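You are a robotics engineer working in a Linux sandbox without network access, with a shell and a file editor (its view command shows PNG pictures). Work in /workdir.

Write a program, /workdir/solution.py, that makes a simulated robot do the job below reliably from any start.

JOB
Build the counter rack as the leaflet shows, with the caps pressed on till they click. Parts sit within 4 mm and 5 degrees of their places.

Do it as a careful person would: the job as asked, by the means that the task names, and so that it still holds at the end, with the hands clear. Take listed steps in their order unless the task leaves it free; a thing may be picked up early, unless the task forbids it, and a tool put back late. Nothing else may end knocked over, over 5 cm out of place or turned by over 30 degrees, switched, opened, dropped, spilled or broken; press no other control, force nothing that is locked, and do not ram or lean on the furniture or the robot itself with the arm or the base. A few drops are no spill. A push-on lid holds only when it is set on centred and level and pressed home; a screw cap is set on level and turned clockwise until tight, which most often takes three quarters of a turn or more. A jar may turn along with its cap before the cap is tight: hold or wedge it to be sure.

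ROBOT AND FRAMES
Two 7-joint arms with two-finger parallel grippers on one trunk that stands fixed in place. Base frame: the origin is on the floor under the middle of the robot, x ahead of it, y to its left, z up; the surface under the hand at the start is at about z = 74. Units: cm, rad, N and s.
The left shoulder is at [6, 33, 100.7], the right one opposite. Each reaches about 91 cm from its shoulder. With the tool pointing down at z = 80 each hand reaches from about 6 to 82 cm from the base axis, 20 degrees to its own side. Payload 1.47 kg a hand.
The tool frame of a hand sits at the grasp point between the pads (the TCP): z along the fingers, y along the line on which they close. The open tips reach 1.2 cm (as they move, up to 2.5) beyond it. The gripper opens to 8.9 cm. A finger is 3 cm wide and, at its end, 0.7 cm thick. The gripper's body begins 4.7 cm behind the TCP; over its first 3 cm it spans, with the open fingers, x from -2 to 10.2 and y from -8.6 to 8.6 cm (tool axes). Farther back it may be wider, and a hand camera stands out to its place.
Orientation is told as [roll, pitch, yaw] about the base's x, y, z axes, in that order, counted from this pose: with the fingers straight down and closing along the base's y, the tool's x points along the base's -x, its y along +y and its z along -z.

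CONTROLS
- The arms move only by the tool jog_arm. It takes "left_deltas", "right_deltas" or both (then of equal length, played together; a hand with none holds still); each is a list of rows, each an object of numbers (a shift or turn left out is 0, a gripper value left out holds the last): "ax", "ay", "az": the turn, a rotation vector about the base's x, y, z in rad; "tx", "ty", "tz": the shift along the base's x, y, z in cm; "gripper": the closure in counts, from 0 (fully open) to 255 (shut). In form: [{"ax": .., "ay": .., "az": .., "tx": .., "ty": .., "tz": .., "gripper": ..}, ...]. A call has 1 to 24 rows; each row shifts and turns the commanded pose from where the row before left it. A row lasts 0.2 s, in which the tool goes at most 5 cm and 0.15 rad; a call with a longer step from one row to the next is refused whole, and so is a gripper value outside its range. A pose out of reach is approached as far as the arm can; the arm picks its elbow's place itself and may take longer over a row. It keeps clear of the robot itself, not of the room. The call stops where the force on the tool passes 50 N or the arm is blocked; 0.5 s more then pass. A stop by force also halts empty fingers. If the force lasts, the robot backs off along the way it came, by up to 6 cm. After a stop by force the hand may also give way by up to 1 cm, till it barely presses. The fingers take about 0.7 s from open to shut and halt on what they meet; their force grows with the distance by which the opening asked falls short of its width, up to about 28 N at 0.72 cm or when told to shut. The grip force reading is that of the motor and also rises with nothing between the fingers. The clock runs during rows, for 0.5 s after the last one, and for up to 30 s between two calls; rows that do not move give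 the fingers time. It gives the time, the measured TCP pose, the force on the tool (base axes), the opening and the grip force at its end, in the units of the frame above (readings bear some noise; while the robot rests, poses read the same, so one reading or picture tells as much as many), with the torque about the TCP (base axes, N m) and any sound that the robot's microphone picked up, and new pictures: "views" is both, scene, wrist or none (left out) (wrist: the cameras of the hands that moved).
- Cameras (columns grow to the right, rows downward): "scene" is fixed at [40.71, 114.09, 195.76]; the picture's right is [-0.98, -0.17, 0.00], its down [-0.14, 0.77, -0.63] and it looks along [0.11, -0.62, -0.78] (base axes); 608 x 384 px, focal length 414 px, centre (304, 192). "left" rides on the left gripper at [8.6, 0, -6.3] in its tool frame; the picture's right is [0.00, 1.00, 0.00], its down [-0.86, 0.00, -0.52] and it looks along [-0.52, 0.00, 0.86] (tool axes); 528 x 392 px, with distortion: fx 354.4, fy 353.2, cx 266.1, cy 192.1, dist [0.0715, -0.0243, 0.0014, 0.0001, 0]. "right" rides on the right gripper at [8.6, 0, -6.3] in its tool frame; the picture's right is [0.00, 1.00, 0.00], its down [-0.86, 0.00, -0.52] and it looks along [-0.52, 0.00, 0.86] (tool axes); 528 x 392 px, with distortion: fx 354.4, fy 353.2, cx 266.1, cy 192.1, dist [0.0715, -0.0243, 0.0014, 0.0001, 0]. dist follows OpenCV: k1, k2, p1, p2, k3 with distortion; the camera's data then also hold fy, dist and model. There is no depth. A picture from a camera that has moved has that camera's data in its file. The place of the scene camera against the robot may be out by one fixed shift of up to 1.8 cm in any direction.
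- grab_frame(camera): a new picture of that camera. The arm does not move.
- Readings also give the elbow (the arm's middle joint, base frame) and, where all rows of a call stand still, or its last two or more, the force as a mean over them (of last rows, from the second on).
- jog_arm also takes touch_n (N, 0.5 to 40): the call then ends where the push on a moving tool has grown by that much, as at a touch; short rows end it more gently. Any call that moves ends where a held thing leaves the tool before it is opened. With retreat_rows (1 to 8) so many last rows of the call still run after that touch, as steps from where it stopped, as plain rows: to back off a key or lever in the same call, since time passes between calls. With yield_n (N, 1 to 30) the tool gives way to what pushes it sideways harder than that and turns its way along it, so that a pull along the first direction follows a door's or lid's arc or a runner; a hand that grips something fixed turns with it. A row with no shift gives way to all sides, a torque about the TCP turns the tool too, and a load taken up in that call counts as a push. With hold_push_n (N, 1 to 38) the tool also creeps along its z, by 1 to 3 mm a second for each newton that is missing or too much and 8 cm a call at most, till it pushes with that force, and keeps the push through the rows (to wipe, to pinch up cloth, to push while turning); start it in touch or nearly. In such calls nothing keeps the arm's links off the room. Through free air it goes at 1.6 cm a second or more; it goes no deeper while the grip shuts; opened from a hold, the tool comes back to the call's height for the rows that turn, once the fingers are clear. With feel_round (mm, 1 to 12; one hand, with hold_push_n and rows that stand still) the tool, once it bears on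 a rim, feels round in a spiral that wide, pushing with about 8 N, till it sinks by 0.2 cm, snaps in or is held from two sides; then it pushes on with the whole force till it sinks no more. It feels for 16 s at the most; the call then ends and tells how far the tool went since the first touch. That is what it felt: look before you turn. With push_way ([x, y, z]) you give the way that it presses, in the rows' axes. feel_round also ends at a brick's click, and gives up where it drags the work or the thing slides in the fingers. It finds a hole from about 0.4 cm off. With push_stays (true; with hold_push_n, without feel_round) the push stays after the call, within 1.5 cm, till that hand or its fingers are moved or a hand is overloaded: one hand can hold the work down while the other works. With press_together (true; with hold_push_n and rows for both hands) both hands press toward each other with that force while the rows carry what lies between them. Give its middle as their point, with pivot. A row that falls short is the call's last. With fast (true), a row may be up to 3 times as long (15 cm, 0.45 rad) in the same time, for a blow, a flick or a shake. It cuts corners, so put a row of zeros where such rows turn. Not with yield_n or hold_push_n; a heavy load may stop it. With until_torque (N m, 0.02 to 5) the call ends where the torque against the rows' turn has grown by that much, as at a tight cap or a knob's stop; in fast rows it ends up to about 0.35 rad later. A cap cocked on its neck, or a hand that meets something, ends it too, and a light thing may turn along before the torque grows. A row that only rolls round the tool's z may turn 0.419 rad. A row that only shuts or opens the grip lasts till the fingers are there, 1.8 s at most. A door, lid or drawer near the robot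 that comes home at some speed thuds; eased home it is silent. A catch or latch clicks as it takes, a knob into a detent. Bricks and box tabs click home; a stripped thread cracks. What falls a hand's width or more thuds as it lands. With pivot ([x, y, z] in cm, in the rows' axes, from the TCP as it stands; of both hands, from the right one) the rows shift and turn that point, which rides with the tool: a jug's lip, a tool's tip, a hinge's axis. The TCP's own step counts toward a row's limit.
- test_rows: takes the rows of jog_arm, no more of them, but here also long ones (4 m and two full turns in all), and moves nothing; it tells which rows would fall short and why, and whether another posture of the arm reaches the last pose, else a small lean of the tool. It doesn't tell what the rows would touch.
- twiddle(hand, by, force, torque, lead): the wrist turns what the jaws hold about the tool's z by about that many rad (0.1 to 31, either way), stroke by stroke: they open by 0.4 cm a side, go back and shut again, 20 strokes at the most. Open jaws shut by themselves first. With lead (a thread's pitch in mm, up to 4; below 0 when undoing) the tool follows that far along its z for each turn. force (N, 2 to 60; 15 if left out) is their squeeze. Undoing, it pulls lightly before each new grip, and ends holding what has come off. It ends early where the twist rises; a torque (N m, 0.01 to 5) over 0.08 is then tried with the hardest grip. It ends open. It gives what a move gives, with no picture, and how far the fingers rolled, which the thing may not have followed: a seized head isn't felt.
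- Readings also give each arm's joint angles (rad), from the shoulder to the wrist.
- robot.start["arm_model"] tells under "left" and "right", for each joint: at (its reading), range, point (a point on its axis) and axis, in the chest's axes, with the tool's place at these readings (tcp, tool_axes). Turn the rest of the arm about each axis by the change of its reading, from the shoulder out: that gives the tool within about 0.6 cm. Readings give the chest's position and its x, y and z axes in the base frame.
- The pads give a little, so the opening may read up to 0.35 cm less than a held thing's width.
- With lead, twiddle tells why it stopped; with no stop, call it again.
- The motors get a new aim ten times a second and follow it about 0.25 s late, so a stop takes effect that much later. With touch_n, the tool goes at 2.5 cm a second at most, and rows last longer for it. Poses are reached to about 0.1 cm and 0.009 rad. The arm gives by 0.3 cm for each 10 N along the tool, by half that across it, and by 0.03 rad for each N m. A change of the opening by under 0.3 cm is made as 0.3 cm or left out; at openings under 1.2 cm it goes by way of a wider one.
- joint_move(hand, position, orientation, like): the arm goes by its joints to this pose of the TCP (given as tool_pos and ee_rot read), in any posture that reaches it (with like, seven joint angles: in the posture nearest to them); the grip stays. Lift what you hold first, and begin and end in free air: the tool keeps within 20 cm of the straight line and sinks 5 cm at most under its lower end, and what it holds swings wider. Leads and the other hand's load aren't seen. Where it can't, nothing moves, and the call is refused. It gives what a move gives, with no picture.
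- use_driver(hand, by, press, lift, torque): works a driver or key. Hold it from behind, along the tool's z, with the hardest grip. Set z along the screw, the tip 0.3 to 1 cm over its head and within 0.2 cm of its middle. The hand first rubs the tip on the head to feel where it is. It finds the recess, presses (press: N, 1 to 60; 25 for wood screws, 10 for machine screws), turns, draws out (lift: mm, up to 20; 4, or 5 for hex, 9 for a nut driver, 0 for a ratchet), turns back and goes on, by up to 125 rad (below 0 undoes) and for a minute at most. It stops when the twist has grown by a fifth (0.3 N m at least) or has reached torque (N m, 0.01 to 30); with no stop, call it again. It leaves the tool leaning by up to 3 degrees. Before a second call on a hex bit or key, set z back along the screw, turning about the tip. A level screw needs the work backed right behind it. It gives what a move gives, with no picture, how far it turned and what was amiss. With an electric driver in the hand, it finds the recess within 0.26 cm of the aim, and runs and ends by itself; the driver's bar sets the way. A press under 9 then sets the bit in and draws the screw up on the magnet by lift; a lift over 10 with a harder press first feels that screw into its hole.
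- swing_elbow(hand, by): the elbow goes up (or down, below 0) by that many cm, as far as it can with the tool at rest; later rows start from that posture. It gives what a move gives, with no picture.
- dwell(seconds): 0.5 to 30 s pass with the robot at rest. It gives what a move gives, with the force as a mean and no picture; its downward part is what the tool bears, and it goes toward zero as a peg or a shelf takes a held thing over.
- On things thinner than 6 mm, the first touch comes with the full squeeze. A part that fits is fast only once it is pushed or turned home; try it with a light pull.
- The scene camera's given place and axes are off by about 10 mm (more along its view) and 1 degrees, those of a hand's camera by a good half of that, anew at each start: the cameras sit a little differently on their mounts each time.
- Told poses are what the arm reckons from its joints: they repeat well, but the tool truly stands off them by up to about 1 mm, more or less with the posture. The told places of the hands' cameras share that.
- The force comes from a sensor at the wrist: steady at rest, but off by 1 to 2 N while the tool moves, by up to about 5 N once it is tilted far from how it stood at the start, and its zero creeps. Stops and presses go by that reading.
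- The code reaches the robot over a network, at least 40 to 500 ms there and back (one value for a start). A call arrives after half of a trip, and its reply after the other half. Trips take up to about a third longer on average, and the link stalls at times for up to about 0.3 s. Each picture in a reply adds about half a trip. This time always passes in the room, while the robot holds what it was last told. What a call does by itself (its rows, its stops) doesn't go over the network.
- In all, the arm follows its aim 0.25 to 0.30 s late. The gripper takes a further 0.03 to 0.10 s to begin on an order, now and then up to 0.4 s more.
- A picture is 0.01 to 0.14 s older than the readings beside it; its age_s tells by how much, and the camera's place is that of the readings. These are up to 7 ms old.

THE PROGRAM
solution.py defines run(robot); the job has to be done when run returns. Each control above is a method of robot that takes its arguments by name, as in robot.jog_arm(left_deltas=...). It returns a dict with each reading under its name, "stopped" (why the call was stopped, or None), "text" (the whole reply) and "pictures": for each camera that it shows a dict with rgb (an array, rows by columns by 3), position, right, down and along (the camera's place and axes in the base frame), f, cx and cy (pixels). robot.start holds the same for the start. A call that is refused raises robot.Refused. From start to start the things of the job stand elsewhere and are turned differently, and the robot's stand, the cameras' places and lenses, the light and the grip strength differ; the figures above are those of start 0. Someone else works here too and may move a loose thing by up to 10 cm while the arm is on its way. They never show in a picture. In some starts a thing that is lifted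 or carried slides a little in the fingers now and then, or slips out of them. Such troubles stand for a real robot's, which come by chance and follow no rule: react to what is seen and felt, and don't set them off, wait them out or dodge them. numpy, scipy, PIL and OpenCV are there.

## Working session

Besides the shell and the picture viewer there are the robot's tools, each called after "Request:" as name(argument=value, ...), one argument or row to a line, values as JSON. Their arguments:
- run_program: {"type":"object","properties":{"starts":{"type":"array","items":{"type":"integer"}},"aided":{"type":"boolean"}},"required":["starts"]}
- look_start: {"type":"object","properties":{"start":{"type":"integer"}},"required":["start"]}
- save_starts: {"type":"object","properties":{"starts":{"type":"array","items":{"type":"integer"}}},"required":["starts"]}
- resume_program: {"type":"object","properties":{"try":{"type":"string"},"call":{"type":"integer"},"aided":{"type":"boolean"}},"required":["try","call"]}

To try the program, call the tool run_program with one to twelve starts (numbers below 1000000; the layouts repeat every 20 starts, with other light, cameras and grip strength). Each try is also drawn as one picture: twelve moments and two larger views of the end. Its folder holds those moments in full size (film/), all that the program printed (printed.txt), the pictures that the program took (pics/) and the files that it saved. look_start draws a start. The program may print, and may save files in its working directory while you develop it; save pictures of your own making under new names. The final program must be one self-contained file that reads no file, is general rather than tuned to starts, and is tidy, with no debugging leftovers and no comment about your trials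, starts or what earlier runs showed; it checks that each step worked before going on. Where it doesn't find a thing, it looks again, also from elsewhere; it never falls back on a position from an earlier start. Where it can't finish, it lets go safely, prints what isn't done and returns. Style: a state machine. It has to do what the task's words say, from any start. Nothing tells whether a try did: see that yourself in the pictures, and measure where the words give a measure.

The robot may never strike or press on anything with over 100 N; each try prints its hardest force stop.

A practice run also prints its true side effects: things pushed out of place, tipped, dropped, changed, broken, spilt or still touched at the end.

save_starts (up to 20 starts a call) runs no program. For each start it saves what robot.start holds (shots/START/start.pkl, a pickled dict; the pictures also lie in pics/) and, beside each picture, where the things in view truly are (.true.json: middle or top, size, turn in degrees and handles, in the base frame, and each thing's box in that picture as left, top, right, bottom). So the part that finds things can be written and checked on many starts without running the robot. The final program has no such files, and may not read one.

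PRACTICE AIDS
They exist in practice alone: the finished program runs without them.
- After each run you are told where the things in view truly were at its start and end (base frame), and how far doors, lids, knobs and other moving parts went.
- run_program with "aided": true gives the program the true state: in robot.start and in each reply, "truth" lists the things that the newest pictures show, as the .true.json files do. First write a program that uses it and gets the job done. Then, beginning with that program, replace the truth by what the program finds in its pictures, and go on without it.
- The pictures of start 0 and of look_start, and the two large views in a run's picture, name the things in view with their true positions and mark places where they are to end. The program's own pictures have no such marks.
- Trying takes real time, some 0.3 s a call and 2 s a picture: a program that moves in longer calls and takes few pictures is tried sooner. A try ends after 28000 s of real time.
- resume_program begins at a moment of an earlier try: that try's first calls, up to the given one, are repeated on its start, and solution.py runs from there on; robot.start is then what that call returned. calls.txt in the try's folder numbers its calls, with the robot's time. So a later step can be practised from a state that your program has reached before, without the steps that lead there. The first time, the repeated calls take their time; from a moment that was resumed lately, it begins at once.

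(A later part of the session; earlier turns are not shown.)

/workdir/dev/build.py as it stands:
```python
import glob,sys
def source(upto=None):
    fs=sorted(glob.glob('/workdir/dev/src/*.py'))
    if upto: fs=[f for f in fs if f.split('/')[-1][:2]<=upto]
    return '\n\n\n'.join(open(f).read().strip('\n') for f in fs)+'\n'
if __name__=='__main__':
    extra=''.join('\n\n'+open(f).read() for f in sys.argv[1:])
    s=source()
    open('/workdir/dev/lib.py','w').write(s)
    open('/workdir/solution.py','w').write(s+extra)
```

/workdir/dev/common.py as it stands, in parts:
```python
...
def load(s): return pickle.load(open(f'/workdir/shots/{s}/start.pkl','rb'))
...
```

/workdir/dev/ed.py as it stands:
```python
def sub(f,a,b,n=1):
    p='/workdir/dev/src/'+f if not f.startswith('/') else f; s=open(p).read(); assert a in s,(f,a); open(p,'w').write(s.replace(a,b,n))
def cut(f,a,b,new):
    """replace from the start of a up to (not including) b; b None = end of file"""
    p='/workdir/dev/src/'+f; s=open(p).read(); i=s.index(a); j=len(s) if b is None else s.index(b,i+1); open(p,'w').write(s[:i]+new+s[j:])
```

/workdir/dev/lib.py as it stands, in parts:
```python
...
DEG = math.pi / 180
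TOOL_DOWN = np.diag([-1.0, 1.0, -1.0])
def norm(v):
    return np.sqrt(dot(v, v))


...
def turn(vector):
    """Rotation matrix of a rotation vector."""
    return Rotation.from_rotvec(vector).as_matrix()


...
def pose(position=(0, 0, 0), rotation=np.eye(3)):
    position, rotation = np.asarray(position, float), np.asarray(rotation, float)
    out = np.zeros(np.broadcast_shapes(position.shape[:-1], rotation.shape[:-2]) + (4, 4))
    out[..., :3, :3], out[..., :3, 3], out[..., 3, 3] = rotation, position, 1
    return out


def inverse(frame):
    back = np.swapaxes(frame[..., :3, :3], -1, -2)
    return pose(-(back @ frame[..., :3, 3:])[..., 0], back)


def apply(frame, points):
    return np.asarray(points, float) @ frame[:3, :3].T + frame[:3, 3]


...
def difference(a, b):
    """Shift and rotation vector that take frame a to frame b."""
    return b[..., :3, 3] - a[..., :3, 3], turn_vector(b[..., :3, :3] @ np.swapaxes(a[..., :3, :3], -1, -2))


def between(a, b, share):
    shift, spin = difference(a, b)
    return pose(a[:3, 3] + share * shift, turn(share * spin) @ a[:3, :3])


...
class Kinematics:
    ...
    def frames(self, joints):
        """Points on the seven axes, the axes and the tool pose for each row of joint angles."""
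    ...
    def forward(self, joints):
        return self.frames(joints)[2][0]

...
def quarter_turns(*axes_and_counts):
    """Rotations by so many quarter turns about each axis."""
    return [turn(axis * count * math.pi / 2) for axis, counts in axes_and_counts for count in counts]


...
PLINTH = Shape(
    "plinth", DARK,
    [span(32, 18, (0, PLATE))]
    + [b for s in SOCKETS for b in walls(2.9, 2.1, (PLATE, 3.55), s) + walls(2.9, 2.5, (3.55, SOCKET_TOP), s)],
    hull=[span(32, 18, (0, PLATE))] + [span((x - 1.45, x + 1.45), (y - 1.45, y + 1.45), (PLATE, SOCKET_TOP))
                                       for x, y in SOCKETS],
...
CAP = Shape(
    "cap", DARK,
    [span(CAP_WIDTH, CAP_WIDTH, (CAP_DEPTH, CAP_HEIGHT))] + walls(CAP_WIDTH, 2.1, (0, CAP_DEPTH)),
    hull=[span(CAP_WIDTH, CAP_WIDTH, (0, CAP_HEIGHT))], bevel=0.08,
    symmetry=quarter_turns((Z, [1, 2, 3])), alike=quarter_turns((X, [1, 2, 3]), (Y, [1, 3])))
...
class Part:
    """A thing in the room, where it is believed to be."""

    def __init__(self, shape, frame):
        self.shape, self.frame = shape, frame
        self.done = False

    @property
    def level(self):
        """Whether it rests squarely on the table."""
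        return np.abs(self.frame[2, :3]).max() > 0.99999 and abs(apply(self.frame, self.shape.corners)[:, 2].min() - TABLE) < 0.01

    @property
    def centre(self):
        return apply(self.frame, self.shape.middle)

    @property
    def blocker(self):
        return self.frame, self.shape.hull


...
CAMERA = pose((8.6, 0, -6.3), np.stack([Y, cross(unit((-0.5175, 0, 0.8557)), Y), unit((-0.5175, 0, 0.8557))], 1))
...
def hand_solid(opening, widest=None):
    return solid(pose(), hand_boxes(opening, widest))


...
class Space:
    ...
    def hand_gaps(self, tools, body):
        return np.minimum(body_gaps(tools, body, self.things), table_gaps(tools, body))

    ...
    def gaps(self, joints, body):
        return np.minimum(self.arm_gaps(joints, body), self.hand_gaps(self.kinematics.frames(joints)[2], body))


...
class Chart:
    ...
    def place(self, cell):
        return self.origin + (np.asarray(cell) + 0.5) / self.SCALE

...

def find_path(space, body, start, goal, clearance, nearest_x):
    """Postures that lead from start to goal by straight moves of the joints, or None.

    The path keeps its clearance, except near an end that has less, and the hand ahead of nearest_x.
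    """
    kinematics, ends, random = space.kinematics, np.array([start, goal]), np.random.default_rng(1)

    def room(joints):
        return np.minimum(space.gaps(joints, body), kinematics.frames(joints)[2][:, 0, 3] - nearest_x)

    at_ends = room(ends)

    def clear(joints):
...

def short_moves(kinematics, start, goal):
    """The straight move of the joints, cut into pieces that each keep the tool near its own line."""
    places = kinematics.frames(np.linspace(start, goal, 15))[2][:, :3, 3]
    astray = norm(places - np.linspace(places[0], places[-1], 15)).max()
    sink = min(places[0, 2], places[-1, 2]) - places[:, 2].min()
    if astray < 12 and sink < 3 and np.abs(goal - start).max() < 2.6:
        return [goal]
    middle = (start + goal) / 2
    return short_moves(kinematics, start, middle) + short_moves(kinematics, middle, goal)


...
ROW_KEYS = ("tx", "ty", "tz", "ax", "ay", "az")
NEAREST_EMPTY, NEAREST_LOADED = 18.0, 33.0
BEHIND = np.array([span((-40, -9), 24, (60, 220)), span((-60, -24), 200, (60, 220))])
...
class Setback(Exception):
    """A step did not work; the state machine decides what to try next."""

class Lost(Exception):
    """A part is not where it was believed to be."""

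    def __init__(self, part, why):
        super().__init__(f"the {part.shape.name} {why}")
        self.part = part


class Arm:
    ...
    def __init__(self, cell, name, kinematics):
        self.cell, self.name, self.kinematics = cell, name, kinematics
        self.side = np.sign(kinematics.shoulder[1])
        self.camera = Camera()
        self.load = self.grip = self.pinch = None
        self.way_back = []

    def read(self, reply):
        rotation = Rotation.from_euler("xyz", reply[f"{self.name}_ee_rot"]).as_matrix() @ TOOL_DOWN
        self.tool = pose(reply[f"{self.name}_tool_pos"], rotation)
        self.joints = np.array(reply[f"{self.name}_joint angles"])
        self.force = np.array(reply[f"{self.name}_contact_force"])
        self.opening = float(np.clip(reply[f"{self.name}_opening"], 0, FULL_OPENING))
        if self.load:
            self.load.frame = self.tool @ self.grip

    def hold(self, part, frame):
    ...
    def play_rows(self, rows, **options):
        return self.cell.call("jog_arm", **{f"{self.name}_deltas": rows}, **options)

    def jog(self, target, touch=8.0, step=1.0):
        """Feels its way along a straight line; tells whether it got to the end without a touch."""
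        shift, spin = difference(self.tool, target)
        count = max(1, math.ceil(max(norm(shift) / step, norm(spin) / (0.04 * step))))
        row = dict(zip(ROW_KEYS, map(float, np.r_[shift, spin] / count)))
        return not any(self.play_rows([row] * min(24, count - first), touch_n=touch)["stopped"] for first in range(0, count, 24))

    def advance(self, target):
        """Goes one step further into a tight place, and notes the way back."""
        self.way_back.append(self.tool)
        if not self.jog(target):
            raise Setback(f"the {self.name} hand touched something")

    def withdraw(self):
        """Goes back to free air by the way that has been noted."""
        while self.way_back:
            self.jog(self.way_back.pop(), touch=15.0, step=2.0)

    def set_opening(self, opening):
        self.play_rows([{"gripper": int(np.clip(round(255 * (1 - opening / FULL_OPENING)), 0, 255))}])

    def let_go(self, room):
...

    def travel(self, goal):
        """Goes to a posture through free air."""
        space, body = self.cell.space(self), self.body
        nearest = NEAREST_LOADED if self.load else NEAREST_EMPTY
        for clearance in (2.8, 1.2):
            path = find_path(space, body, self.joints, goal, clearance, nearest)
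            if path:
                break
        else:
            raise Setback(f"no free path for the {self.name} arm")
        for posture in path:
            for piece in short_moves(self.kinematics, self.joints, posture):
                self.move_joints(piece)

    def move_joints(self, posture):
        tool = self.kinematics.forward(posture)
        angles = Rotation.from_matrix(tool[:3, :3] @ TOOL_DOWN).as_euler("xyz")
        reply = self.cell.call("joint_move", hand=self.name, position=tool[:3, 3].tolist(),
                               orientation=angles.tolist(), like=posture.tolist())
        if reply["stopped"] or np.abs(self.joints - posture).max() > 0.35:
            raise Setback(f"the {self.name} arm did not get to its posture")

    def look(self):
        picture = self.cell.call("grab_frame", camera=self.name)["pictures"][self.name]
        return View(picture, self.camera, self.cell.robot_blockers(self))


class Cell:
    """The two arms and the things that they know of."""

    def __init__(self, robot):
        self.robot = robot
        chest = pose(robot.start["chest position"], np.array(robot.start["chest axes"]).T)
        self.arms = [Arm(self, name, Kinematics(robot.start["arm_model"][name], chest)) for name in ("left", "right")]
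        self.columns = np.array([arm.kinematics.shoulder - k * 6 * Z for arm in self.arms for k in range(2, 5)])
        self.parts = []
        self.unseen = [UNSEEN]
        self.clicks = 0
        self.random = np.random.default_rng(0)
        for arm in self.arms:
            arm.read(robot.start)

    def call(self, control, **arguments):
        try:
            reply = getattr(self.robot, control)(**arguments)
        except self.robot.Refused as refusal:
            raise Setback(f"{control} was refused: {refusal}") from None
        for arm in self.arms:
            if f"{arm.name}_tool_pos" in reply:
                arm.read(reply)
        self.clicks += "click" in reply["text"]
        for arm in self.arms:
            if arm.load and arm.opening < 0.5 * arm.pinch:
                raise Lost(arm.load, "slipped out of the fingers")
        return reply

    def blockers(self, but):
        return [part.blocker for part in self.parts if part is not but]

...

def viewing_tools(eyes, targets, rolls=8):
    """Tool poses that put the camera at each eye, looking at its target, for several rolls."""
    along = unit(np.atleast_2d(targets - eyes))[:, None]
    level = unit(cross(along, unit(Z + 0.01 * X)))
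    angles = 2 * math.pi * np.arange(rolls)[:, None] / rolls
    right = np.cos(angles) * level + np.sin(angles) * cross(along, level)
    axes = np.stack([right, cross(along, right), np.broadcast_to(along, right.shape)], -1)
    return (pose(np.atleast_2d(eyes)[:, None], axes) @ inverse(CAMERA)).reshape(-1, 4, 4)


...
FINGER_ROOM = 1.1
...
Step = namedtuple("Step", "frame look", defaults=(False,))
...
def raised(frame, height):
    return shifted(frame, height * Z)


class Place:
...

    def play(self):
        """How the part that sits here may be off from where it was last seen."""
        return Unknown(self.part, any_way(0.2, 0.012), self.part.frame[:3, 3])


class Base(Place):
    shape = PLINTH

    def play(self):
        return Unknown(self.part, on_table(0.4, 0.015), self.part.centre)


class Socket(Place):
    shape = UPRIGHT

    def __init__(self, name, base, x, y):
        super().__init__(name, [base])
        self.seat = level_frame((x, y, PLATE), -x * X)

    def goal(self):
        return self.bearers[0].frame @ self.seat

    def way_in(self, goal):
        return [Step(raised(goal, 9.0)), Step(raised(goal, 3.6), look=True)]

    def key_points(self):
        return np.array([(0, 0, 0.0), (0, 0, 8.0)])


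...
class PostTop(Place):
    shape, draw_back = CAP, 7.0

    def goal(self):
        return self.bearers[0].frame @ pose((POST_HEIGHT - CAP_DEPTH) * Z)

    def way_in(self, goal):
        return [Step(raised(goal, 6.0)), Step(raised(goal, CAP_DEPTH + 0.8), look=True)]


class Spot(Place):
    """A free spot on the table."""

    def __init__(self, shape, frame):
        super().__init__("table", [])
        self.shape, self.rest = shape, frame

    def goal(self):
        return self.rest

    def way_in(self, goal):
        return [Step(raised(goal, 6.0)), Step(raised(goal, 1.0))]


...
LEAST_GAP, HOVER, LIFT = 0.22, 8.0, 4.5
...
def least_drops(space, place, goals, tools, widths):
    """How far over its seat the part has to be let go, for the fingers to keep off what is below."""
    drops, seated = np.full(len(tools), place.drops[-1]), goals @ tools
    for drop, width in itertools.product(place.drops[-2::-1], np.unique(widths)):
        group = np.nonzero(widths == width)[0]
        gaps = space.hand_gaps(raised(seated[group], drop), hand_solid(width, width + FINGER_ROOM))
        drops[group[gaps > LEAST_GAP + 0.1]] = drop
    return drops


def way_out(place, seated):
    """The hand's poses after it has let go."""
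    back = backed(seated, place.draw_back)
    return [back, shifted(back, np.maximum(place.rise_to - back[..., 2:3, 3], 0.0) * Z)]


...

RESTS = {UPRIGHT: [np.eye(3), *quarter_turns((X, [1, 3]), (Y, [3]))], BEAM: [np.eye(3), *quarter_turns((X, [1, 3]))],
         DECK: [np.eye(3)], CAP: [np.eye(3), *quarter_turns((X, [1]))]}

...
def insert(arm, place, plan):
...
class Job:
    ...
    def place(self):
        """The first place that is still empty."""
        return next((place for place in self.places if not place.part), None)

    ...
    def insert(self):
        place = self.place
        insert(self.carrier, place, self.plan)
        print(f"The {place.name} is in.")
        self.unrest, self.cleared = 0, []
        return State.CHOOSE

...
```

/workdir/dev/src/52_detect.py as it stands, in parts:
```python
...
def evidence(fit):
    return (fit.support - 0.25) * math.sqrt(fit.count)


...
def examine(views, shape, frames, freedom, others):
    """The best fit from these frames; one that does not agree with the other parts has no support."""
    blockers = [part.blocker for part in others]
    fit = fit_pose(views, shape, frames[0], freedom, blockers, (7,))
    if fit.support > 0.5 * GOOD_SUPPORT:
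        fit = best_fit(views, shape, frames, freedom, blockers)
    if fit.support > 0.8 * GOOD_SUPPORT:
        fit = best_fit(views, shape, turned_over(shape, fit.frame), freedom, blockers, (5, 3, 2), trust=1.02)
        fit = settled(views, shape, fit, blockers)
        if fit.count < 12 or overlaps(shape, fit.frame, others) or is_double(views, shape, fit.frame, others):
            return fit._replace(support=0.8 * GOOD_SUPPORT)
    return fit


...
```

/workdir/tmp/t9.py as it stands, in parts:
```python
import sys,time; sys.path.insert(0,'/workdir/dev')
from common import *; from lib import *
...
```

```bash
cd /workdir && export OMP_NUM_THREADS=1 OPENBLAS_NUM_THREADS=1; python3 - <<'EOF'
import sys; sys.path.insert(0,'/workdir/dev')
from ed import *
sub('52_detect.py','if fit.count < 12 or overlaps','if evidence(fit) < 1.6 or overlaps')
EOF
python3 dev/build.py
python3 tmp/t9.py 1 14 008_start0 > tmp/o1 2>&1 & python3 tmp/t9.py 15 17 13 > tmp/o2 2>&1; wait; cat tmp/o1 tmp/o2
```

```text
1 29s bea 0.25/1/0.68 dec 0.33/0/0.64 upr 0.14/1/0.71 cap 0.22/1/0.83
14 24s bea 0.32/0/0.68 dec 0.32/0/0.66 pli 0.28/0/0.56 upr 0.37/1/0.60 cap 0.24/0/0.79
008_start0 25s bea 0.20/0/0.68 dec 0.27/0/0.60 pli 0.05/0/0.52 upr 0.14/2/0.54 cap 0.17/0/0.80
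15 27s bea 0.21/1/0.67 dec 0.25/0/0.59 pli 0.19/0/0.50 upr 0.19/1/0.53 cap 0.15/1/0.66
17 22s bea 0.18/1/0.72 dec 0.17/0/0.62 pli 0.17/0/0.54 upr 0.24/1/0.65 cap 0.20/1/0.78
13 21s bea 0.18/0/0.63 dec 0.17/0/0.57 upr 0.21/1/0.47 cap 0.12/0/0.59 hol 0.14/0/0.43
```

```bash
cd /workdir && python3 - <<'EOF'
import sys; sys.path.insert(0,'/workdir/dev')
from ed import *
# ---- motion
sub('55_motion.py','''def find_path(space, body, start, goal, clearance, nearest_x):''','''def find_path(space, body, start, goal, clearance, limits):''')
sub('55_motion.py','''except near an end that has less, and the hand ahead of nearest_x.
    """''','''except near an end that has less. The limits are the least x and
    the greatest distance to either side that the hand may have.
    """''')
sub('55_motion.py','''        return np.minimum(space.gaps(joints, body), kinematics.frames(joints)[2][:, 0, 3] - nearest_x)''','''        x, y = kinematics.frames(joints)[2][:, :2, 3].T
        return np.min([space.gaps(joints, body), x - limits[0], limits[1] - np.abs(y)], 0)''')
cut('55_motion.py','def short_moves(',None,'''def short_moves(kinematics, start, goal, longest):
    """The straight move of the joints, cut into pieces that each keep the tool near its own line."""
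    places = kinematics.frames(np.linspace(start, goal, 15))[2][:, :3, 3]
    astray = norm(places - np.linspace(places[0], places[-1], 15)).max()
    sink = min(places[0, 2], places[-1, 2]) - places[:, 2].min()
    if astray < 12 and sink < 3 and np.abs(goal - start).max() < longest:
        return [goal]
    middle = (start + goal) / 2
    return short_moves(kinematics, start, middle, longest) + short_moves(kinematics, middle, goal, longest)
''')
# ---- robot
f='60_robot.py'
sub(f,'NEAREST_EMPTY, NEAREST_LOADED = 18.0, 33.0','IN_FRONT, OVER_TABLE = (18.0, 120.0), (33.0, 64.0)')
sub(f,'''class Lost(Exception):''','''class Refusal(Setback):
    """The robot would not carry out a call."""


class Lost(Exception):''')
sub(f,'''        self.load = self.grip = self.pinch = None
''','''        self.aim = pose()
        self.load = self.grip = self.pinch = None
''')
sub(f,'''        if self.load:
            self.load.frame = self.tool @ self.grip
''','''        shift, spin = difference(self.aim, self.tool)
        if norm(shift) > 0.4 or norm(spin) > 0.03:
            self.aim = self.tool
        if self.load:
            self.load.frame = self.tool @ self.grip
''')
cut(f,'    def jog(self','    def advance(','''    def jog(self, target, touch=8.0, step=1.0):
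        """Feels its way along a straight line; tells whether it got to the end without a touch."""
        start = self.aim
        shift, spin = difference(start, target)
        count = max(1, math.ceil(max(norm(shift) / step, norm(spin) / (0.04 * step))))
        row = dict(zip(ROW_KEYS, map(float, np.r_[shift, spin] / count)))
        for first in range(0, count, 24):
            rows = [row] * min(24, count - first)
            self.aim = between(start, target, (first + len(rows)) / count)
            if self.play_rows(rows, touch_n=touch)["stopped"]:
                self.aim = self.tool
                return False
        return True

    def press_down(self, force):
        """Presses straight down; tells whether that made something click."""
        reply = self.play_rows([{}] * 10, hold_push_n=force, push_way=[0.0, 0.0, -1.0])
        self.aim = self.tool
        return "click" in reply["text"]

''')
sub(f,'''        self.way_back.append(self.tool)
        if not self.jog(target):''','''        self.way_back.append(self.aim)
        if not self.jog(target):''')
cut(f,'    def travel(self','    def look(self','''    def travel(self, goal):
        """Goes to a posture through free air."""
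        if np.abs(goal - self.joints).max() < 0.02:
            return
        space, body = self.cell.space(self), self.body
        for clearance in (2.8, 1.2):
            path = find_path(space, body, self.joints, goal, clearance, OVER_TABLE if self.load else IN_FRONT)
            if path:
                break
        else:
            raise Setback(f"there is no free path for the {self.name} arm")
        for posture in path:
            for piece in short_moves(self.kinematics, self.joints, posture, 1.5 if self.load else 2.6):
                self.move_joints(piece)

    def move_joints(self, posture):
        """One straight move of the joints; if it is refused, the same move in two halves."""
        tool = self.kinematics.forward(posture)
        angles = Rotation.from_matrix(tool[:3, :3] @ TOOL_DOWN).as_euler("xyz")
        try:
            reply = self.cell.call("joint_move", hand=self.name, position=tool[:3, 3].tolist(),
                                   orientation=angles.tolist(), like=posture.tolist())
        except Refusal:
            if np.abs(posture - self.joints).max() < 0.1:
                raise
            for half in ((self.joints + posture) / 2, posture):
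                self.move_joints(half)
            return
        if reply["stopped"] or np.abs(self.joints - posture).max() > 0.35:
            raise Setback(f"the {self.name} arm did not get to its posture")
        self.aim = tool

''')
sub(f,'raise Setback(f"{control} was refused: {refusal}") from None','raise Refusal(f"{control} was refused: {refusal}") from None')
sub(f,'''        self.clicks += "click" in reply["text"]
        for arm in self.arms:
            if arm.load and arm.opening < 0.5 * arm.pinch:''','''        for arm in self.arms:
            if arm.load and (arm.opening < 0.5 * arm.pinch or f"({arm.name} hand): the held thing left" in reply["text"]):''')
sub(f,'''        self.clicks = 0
''','')
sub(f,'''    def blockers(self, but):''','''    @property
    def rack(self):
        """The parts that are in their places, beginning with the plinth."""
        return [part for part in self.parts if part.done]

    def blockers(self, but):''')
sub(f,'''    return (pose(np.atleast_2d(eyes)[:, None], axes) @ inverse(CAMERA)).reshape(-1, 4, 4)''','''    return (pose(np.atleast_2d(eyes)[:, None], axes @ turn(-dip * X)) @ inverse(CAMERA)).reshape(-1, 4, 4)''')
sub(f,'''def viewing_tools(eyes, targets, rolls=8):
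    """Tool poses that put the camera at each eye, looking at its target, for several rolls."""''','''def viewing_tools(eyes, targets, rolls, dip=0.0):
    """Tool poses that put the camera at each eye, looking at its target, for several rolls.

    With a dip, the target shows so far above the picture's middle, away from the fingers.
    """''')
# ---- places
f='64_places.py'
cut(f,'''
    def play(self):
        """How the part''','class Socket','''

class Base(Place):
    shape = PLINTH


''')
sub(f,'''    """A free spot on the table."""
''','''    """A free spot on the table."""

    drops = (0.0, 0.3, 0.6, 1.0)
''')
sub(f,'return [Step(raised(goal, 6.0)), Step(raised(goal, 1.0))]','return [Step(raised(goal, 6.0), look=True), Step(raised(goal, 1.5))]')
sub(f,'''    shape, draw_back = CAP, 7.0
''','''    shape, draw_back, clicked = CAP, 7.0, False
''')
# ---- routes
f='66_routes.py'
cut(f,'    drops, seated = np.full','def way_out','''    gaps, seated = np.zeros((len(place.drops), len(tools))), goals @ tools
    for (k, drop), width in itertools.product(enumerate(place.drops if len(place.drops) > 1 else ()), np.unique(widths)):
        gaps[k, widths == width] = space.hand_gaps(raised(seated[widths == width], drop), hand_solid(width, width + FINGER_ROOM))
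    return np.array(place.drops)[np.argmax(gaps >= np.minimum(LEAST_GAP + 0.1, gaps[-1] - 0.02), 0)]


''')
sub(f,'BEAM: [np.eye(3), *quarter_turns((X, [1, 3]))]','BEAM: [np.eye(3), *quarter_turns((X, [1, 3, 2]))]')
sub(f,'CAP: [np.eye(3), *quarter_turns((X, [1]))]}','CAP: [np.eye(3), *quarter_turns((X, [1, 2]))]}')
EOF
python3 dev/build.py; python3 - <<'EOF'
import sys; sys.path.insert(0,'/workdir/dev')
from lib import *
T=viewing_tools(np.array([40,0,110.]),np.array([60,0,80.]),4,10*DEG)
l=apply(inverse(T[0]@CAMERA),[60,0,80.]); print(l[:2]/l[2]*354+(264,196))
EOF
```

```text
[264.         133.58024883]
```

```bash
cd /workdir && wc -l dev/src/*.py && cat dev/src/00_head.py dev/src/10_geometry.py dev/src/30_parts.py
```

```text
    15 dev/src/00_head.py
    91 dev/src/10_geometry.py
   111 dev/src/20_kinematics.py
   160 dev/src/30_parts.py
    26 dev/src/35_hand.py
   110 dev/src/40_camera.py
   174 dev/src/45_fit.py
   137 dev/src/50_collision.py
   192 dev/src/52_detect.py
   122 dev/src/55_motion.py
   259 dev/src/60_robot.py
    80 dev/src/62_grasps.py
   156 dev/src/64_places.py
   212 dev/src/66_routes.py
   167 dev/src/70_sight.py
   153 dev/src/72_skills.py
   207 dev/src/80_machine.py
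  2372 total
"""Builds the counter rack: uprights, lower beams, lower deck, upper beams, upper deck, caps.

Lengths are in cm, angles in rad and poses are 4 x 4 matrices in the robot's base frame.
"""
import itertools
import math
from collections import namedtuple
from enum import Enum, auto
from functools import cache

import cv2
import numpy as np
from scipy.sparse.csgraph import dijkstra
from scipy.spatial.distance import cdist
from scipy.spatial.transform import Rotation
# --------------------------------------------------------------------------------------
# Geometry
# --------------------------------------------------------------------------------------

X, Y, Z = np.eye(3)
DEG = math.pi / 180
TOOL_DOWN = np.diag([-1.0, 1.0, -1.0])


def norm(v):
    return np.sqrt(dot(v, v))


def dot(a, b):
    return np.einsum("...i,...i->...", a, b)


def cross(a, b):
    return np.stack([a[..., 1] * b[..., 2] - a[..., 2] * b[..., 1],
                     a[..., 2] * b[..., 0] - a[..., 0] * b[..., 2],
                     a[..., 0] * b[..., 1] - a[..., 1] * b[..., 0]], -1)


def unit(v):
    v = np.asarray(v, float)
    return v / np.maximum(norm(v), 1e-12)[..., None]


def wrap(angle):
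    return (angle + math.pi) % (2 * math.pi) - math.pi


def turn(vector):
    """Rotation matrix of a rotation vector."""
    return Rotation.from_rotvec(vector).as_matrix()


def turn_vector(matrix):
    return Rotation.from_matrix(matrix).as_rotvec()


def pose(position=(0, 0, 0), rotation=np.eye(3)):
    position, rotation = np.asarray(position, float), np.asarray(rotation, float)
    out = np.zeros(np.broadcast_shapes(position.shape[:-1], rotation.shape[:-2]) + (4, 4))
    out[..., :3, :3], out[..., :3, 3], out[..., 3, 3] = rotation, position, 1
    return out


def inverse(frame):
    back = np.swapaxes(frame[..., :3, :3], -1, -2)
    return pose(-(back @ frame[..., :3, 3:])[..., 0], back)


def apply(frame, points):
    return np.asarray(points, float) @ frame[:3, :3].T + frame[:3, 3]


def shifted(frame, shift):
    out = frame.copy()
    out[..., :3, 3] += shift
    return out


def turned(frame, vector, centre):
    """The frame after a turn about a point, both given in the base frame."""
    rotation = turn(vector)
    return pose(centre - rotation @ centre, rotation) @ frame


def difference(a, b):
    """Shift and rotation vector that take frame a to frame b."""
    return b[..., :3, 3] - a[..., :3, 3], turn_vector(b[..., :3, :3] @ np.swapaxes(a[..., :3, :3], -1, -2))


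def between(a, b, share):
    shift, spin = difference(a, b)
    return pose(a[:3, 3] + share * shift, turn(share * spin) @ a[:3, :3])


def axes_from(approach, closing):
    """Tool rotation with z along the approach and y along the closing line."""
    approach, closing = np.broadcast_arrays(unit(approach), unit(closing))
    return np.stack([cross(closing, approach), closing, approach], -1)


def heading(angle):
    return np.stack([np.cos(angle), np.sin(angle), np.zeros_like(angle, float)], -1)


def yaw_of(vector):
    return np.arctan2(vector[..., 1], vector[..., 0])
# --------------------------------------------------------------------------------------
# The parts, as unions of boxes
# --------------------------------------------------------------------------------------

TABLE = 74.0
GREEN, BLUE, DARK, LIGHT, WOOD = range(5)
CORNERS = np.array(list(itertools.product((-1.0, 1.0), repeat=3)))


def span(x, y, z):
    """A box from its extent along each axis: a (low, high) pair, or a width about zero."""
    return [(-v / 2, v / 2) if np.isscalar(v) else (min(v), max(v)) for v in (x, y, z)]


def walls(outer, inner, z, centre=(0.0, 0.0)):
    """Four boxes round a rectangular opening."""
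    (ox, oy), (ix, iy) = np.broadcast_to(outer, 2) / 2, np.broadcast_to(inner, 2) / 2
    boxes = [span((s * ix, s * ox), 2 * oy, z) for s in (-1, 1)] + [span(2 * ix, (s * iy, s * oy), z) for s in (-1, 1)]
    return list(np.array(boxes) + np.array([*centre, 0.0])[:, None])


def box_corners(boxes):
    return boxes.mean(2)[:, None] + CORNERS * np.diff(boxes)[:, None, :, 0] / 2


def quarter_turns(*axes_and_counts):
    """Rotations by so many quarter turns about each axis."""
    return [turn(axis * count * math.pi / 2) for axis, counts in axes_and_counts for count in counts]


class Shape:
    """Boxes to look at, coarser boxes to keep clear of, and sample points on the edges.

    Turns in symmetry leave the shape as it is; turns in alike leave it much the same to look at.
    """

    def __init__(self, name, colour, boxes, hull=None, bevel=0.0, slots=(), symmetry=(), alike=()):
        self.name, self.colour, self.bevel = name, colour, bevel
        self.boxes = np.array(boxes, float)
        self.hull = self.boxes if hull is None else np.array(hull, float)
        self.bounds = np.stack([self.boxes[:, :, 0].min(0), self.boxes[:, :, 1].max(0)], -1)
        self.middle = Z * self.bounds[2].mean()
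        self.corners = box_corners(self.hull).reshape(-1, 3)
        self.symmetry, self.alike = ([pose(self.middle - rotation @ self.middle, rotation) for rotation in (np.eye(3), *turns)]
                                     for turns in (symmetry, alike))
        samples = [*self.edge_samples(), *self.slot_samples(slots)]
        self.points, self.normals, self.owner, self.spacing = (np.array(column) for column in zip(*samples))
        self.printed = self.owner < 0
        self.tangents = cross(self.normals[:, 0], self.normals[:, 1])

    def contains(self, points):
        inside = (points[:, None] > self.boxes[..., 0]) & (points[:, None] < self.boxes[..., 1])
        return inside.all(2).any(1)

    def edge_samples(self):
        """Points on the outward edges of the union, with the normals of the two faces there.

        Two in three are meant for near views alone; these tell their spacing.
        """
        for (number, box), axis, sides in itertools.product(enumerate(self.boxes), range(3), np.ndindex(2, 2)):
            length = box[axis, 1] - box[axis, 0]
            if length < 0.45:
                continue
            count = 3 * int(np.clip(round(2.2 * math.sqrt(length) + 0.3 * length), 2, 18))
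            line, faces = np.empty((count, 3)), np.zeros((2, 3))
            line[:, axis] = box[axis, 0] + length * (np.arange(count) + 0.5) / count
            for k, side in enumerate(sides):
                other = (axis + 1 + k) % 3
                line[:, other], faces[k, other] = box[other, side], 2 * side - 1
            probes = [faces[0] + faces[1], faces[0] - faces[1], faces[1] - faces[0]]
            for k in np.nonzero(~np.any([self.contains(line + 0.02 * probe) for probe in probes], 0))[0]:
                yield line[k], faces, number, np.inf if k % 3 == 1 else length / count

    def resting(self, frame, height):
        """The frame, raised or lowered until the shape's lowest corner is at the height."""
        return shifted(frame, Z * (height - apply(frame, self.corners)[:, 2].min()))

    @staticmethod
    def slot_samples(slots):
        """Points round the dark slots, with the face's normal and the way out of the slot."""
        for centre, way in itertools.product(slots, (X, -X, Z, -Z)):
            yield centre + way * (0.2, 0, 0.5), np.array([Y * np.sign(centre[1]), way]), -1, np.inf


HALF_TURNS = quarter_turns((Z, [2]))

PLATE, SOCKET_TOP = 1.2, 3.8
SOCKETS = [(x, y) for x in (-13.5, 13.5) for y in (-6.5, 6.5)]
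PLINTH = Shape(
    "plinth", DARK,
    [span(32, 18, (0, PLATE))]
    + [b for s in SOCKETS for b in walls(2.9, 2.1, (PLATE, 3.55), s) + walls(2.9, 2.5, (3.55, SOCKET_TOP), s)],
    hull=[span(32, 18, (0, PLATE))] + [span((x - 1.45, x + 1.45), (y - 1.45, y + 1.45), (PLATE, SOCKET_TOP))
                                       for x, y in SOCKETS],
    bevel=0.04, symmetry=HALF_TURNS)

POST, POST_HEIGHT = 2.0, 21.5
POCKET_FLOORS, POCKET_DEPTH = (5.1, 15.6), 2.8
UPRIGHT = Shape(
    "upright", LIGHT,
    [span(POST, POST, (0, POST_HEIGHT - 0.15)), span(1.7, 1.7, (POST_HEIGHT - 0.15, POST_HEIGHT))]
    + [span((1, 2.4), 0.86, (z - 0.5, z)) for z in POCKET_FLOORS]
    + [span((1, 2.4), (s * 0.43, s * 0.84), (z - 0.5, z + 2.55)) for z in POCKET_FLOORS for s in (-1, 1)]
    + [span((1, 2.2), (s * 0.68, s * 0.84), (z + 2.55, z + POCKET_DEPTH)) for z in POCKET_FLOORS for s in (-1, 1)],
    hull=[span(POST, POST, (0, POST_HEIGHT))] + [span((1, 2.4), 1.7, (z - 0.5, z + POCKET_DEPTH)) for z in POCKET_FLOORS],
    slots=[np.array([x, y, 4.6 + 2.7 * k]) for x in (-0.37, 0.37) for y in (-1, 1) for k in range(6)],
    alike=quarter_turns((Z, [1, 2, 3]), (X, [2]), (Y, [2]), (unit(X + Y), [2]), (unit(X - Y), [2])))

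TONGUE_DROP, BEAM_TOP = 0.9, 1.1
BEAM = Shape(
    "beam", BLUE,
    [span(21.95, 1.4, 2 * BEAM_TOP)] + [span((s * 10.975, s * 12.4), 0.8, (-TONGUE_DROP, BEAM_TOP)) for s in (-1, 1)],
    bevel=0.04, symmetry=HALF_TURNS, alike=quarter_turns((X, [1, 2, 3])))

RIB, DECK_TOP = 0.7, 2.8
DECK_TRAY = [span(21.6, 14.4, (RIB, RIB + 0.3))] + walls((21.6, 14.4), (21.0, 13.8), (RIB + 0.3, DECK_TOP))
DECK = Shape(
    "deck", LIGHT, DECK_TRAY + [span(20, (s * 5.25, s * 5.65), (0, RIB)) for s in (-1, 1)],
    hull=DECK_TRAY + [span(20, 11.3, (0, RIB))], bevel=0.12, symmetry=HALF_TURNS, alike=quarter_turns((X, [2])))

CAP_WIDTH, CAP_HEIGHT, CAP_DEPTH = 2.7, 1.8, 1.4
CAP = Shape(
    "cap", DARK,
    [span(CAP_WIDTH, CAP_WIDTH, (CAP_DEPTH, CAP_HEIGHT))] + walls(CAP_WIDTH, 2.1, (0, CAP_DEPTH)),
    hull=[span(CAP_WIDTH, CAP_WIDTH, (0, CAP_HEIGHT))], bevel=0.08,
    symmetry=quarter_turns((Z, [1, 2, 3])), alike=quarter_turns((X, [1, 2, 3]), (Y, [1, 3])))

HOLDER_CUPS = (-9.6, -3.2, 3.2, 9.6)
HOLDER = Shape(
    "holder", WOOD,
    [span(25, 7, (0, 0.7))] + [b for x in HOLDER_CUPS for b in walls(3.8, 2.3, (0.7, 3), (x, 0))],
    hull=[span(25, 7, (0, 0.7))] + [span((x - 1.9, x + 1.9), 3.8, (0.7, 3)) for x in HOLDER_CUPS], symmetry=HALF_TURNS)

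LEAFLET_LEAN = turn(-54 * DEG * Y)
LEAFLET = Shape(
    "leaflet", LIGHT, [span(12, 42, 0.3)],
    hull=[span((-6, 27), 42.4, 0.3), span((1, 9), 42.4, (-8, 0)), span((9, 27), 42.4, (-12, 0))])

BAR = Shape("bar", LIGHT, [span(POST, POST, (0, POST_HEIGHT))])


class Part:
    """A thing in the room, where it is believed to be."""

    def __init__(self, shape, frame):
        self.shape, self.frame = shape, frame
        self.done = False

    @property
    def level(self):
        """Whether it rests squarely on the table."""
        return np.abs(self.frame[2, :3]).max() > 0.99999 and abs(apply(self.frame, self.shape.corners)[:, 2].min() - TABLE) < 0.01

    @property
    def centre(self):
        return apply(self.frame, self.shape.middle)

    @property
    def blocker(self):
        return self.frame, self.shape.hull
```

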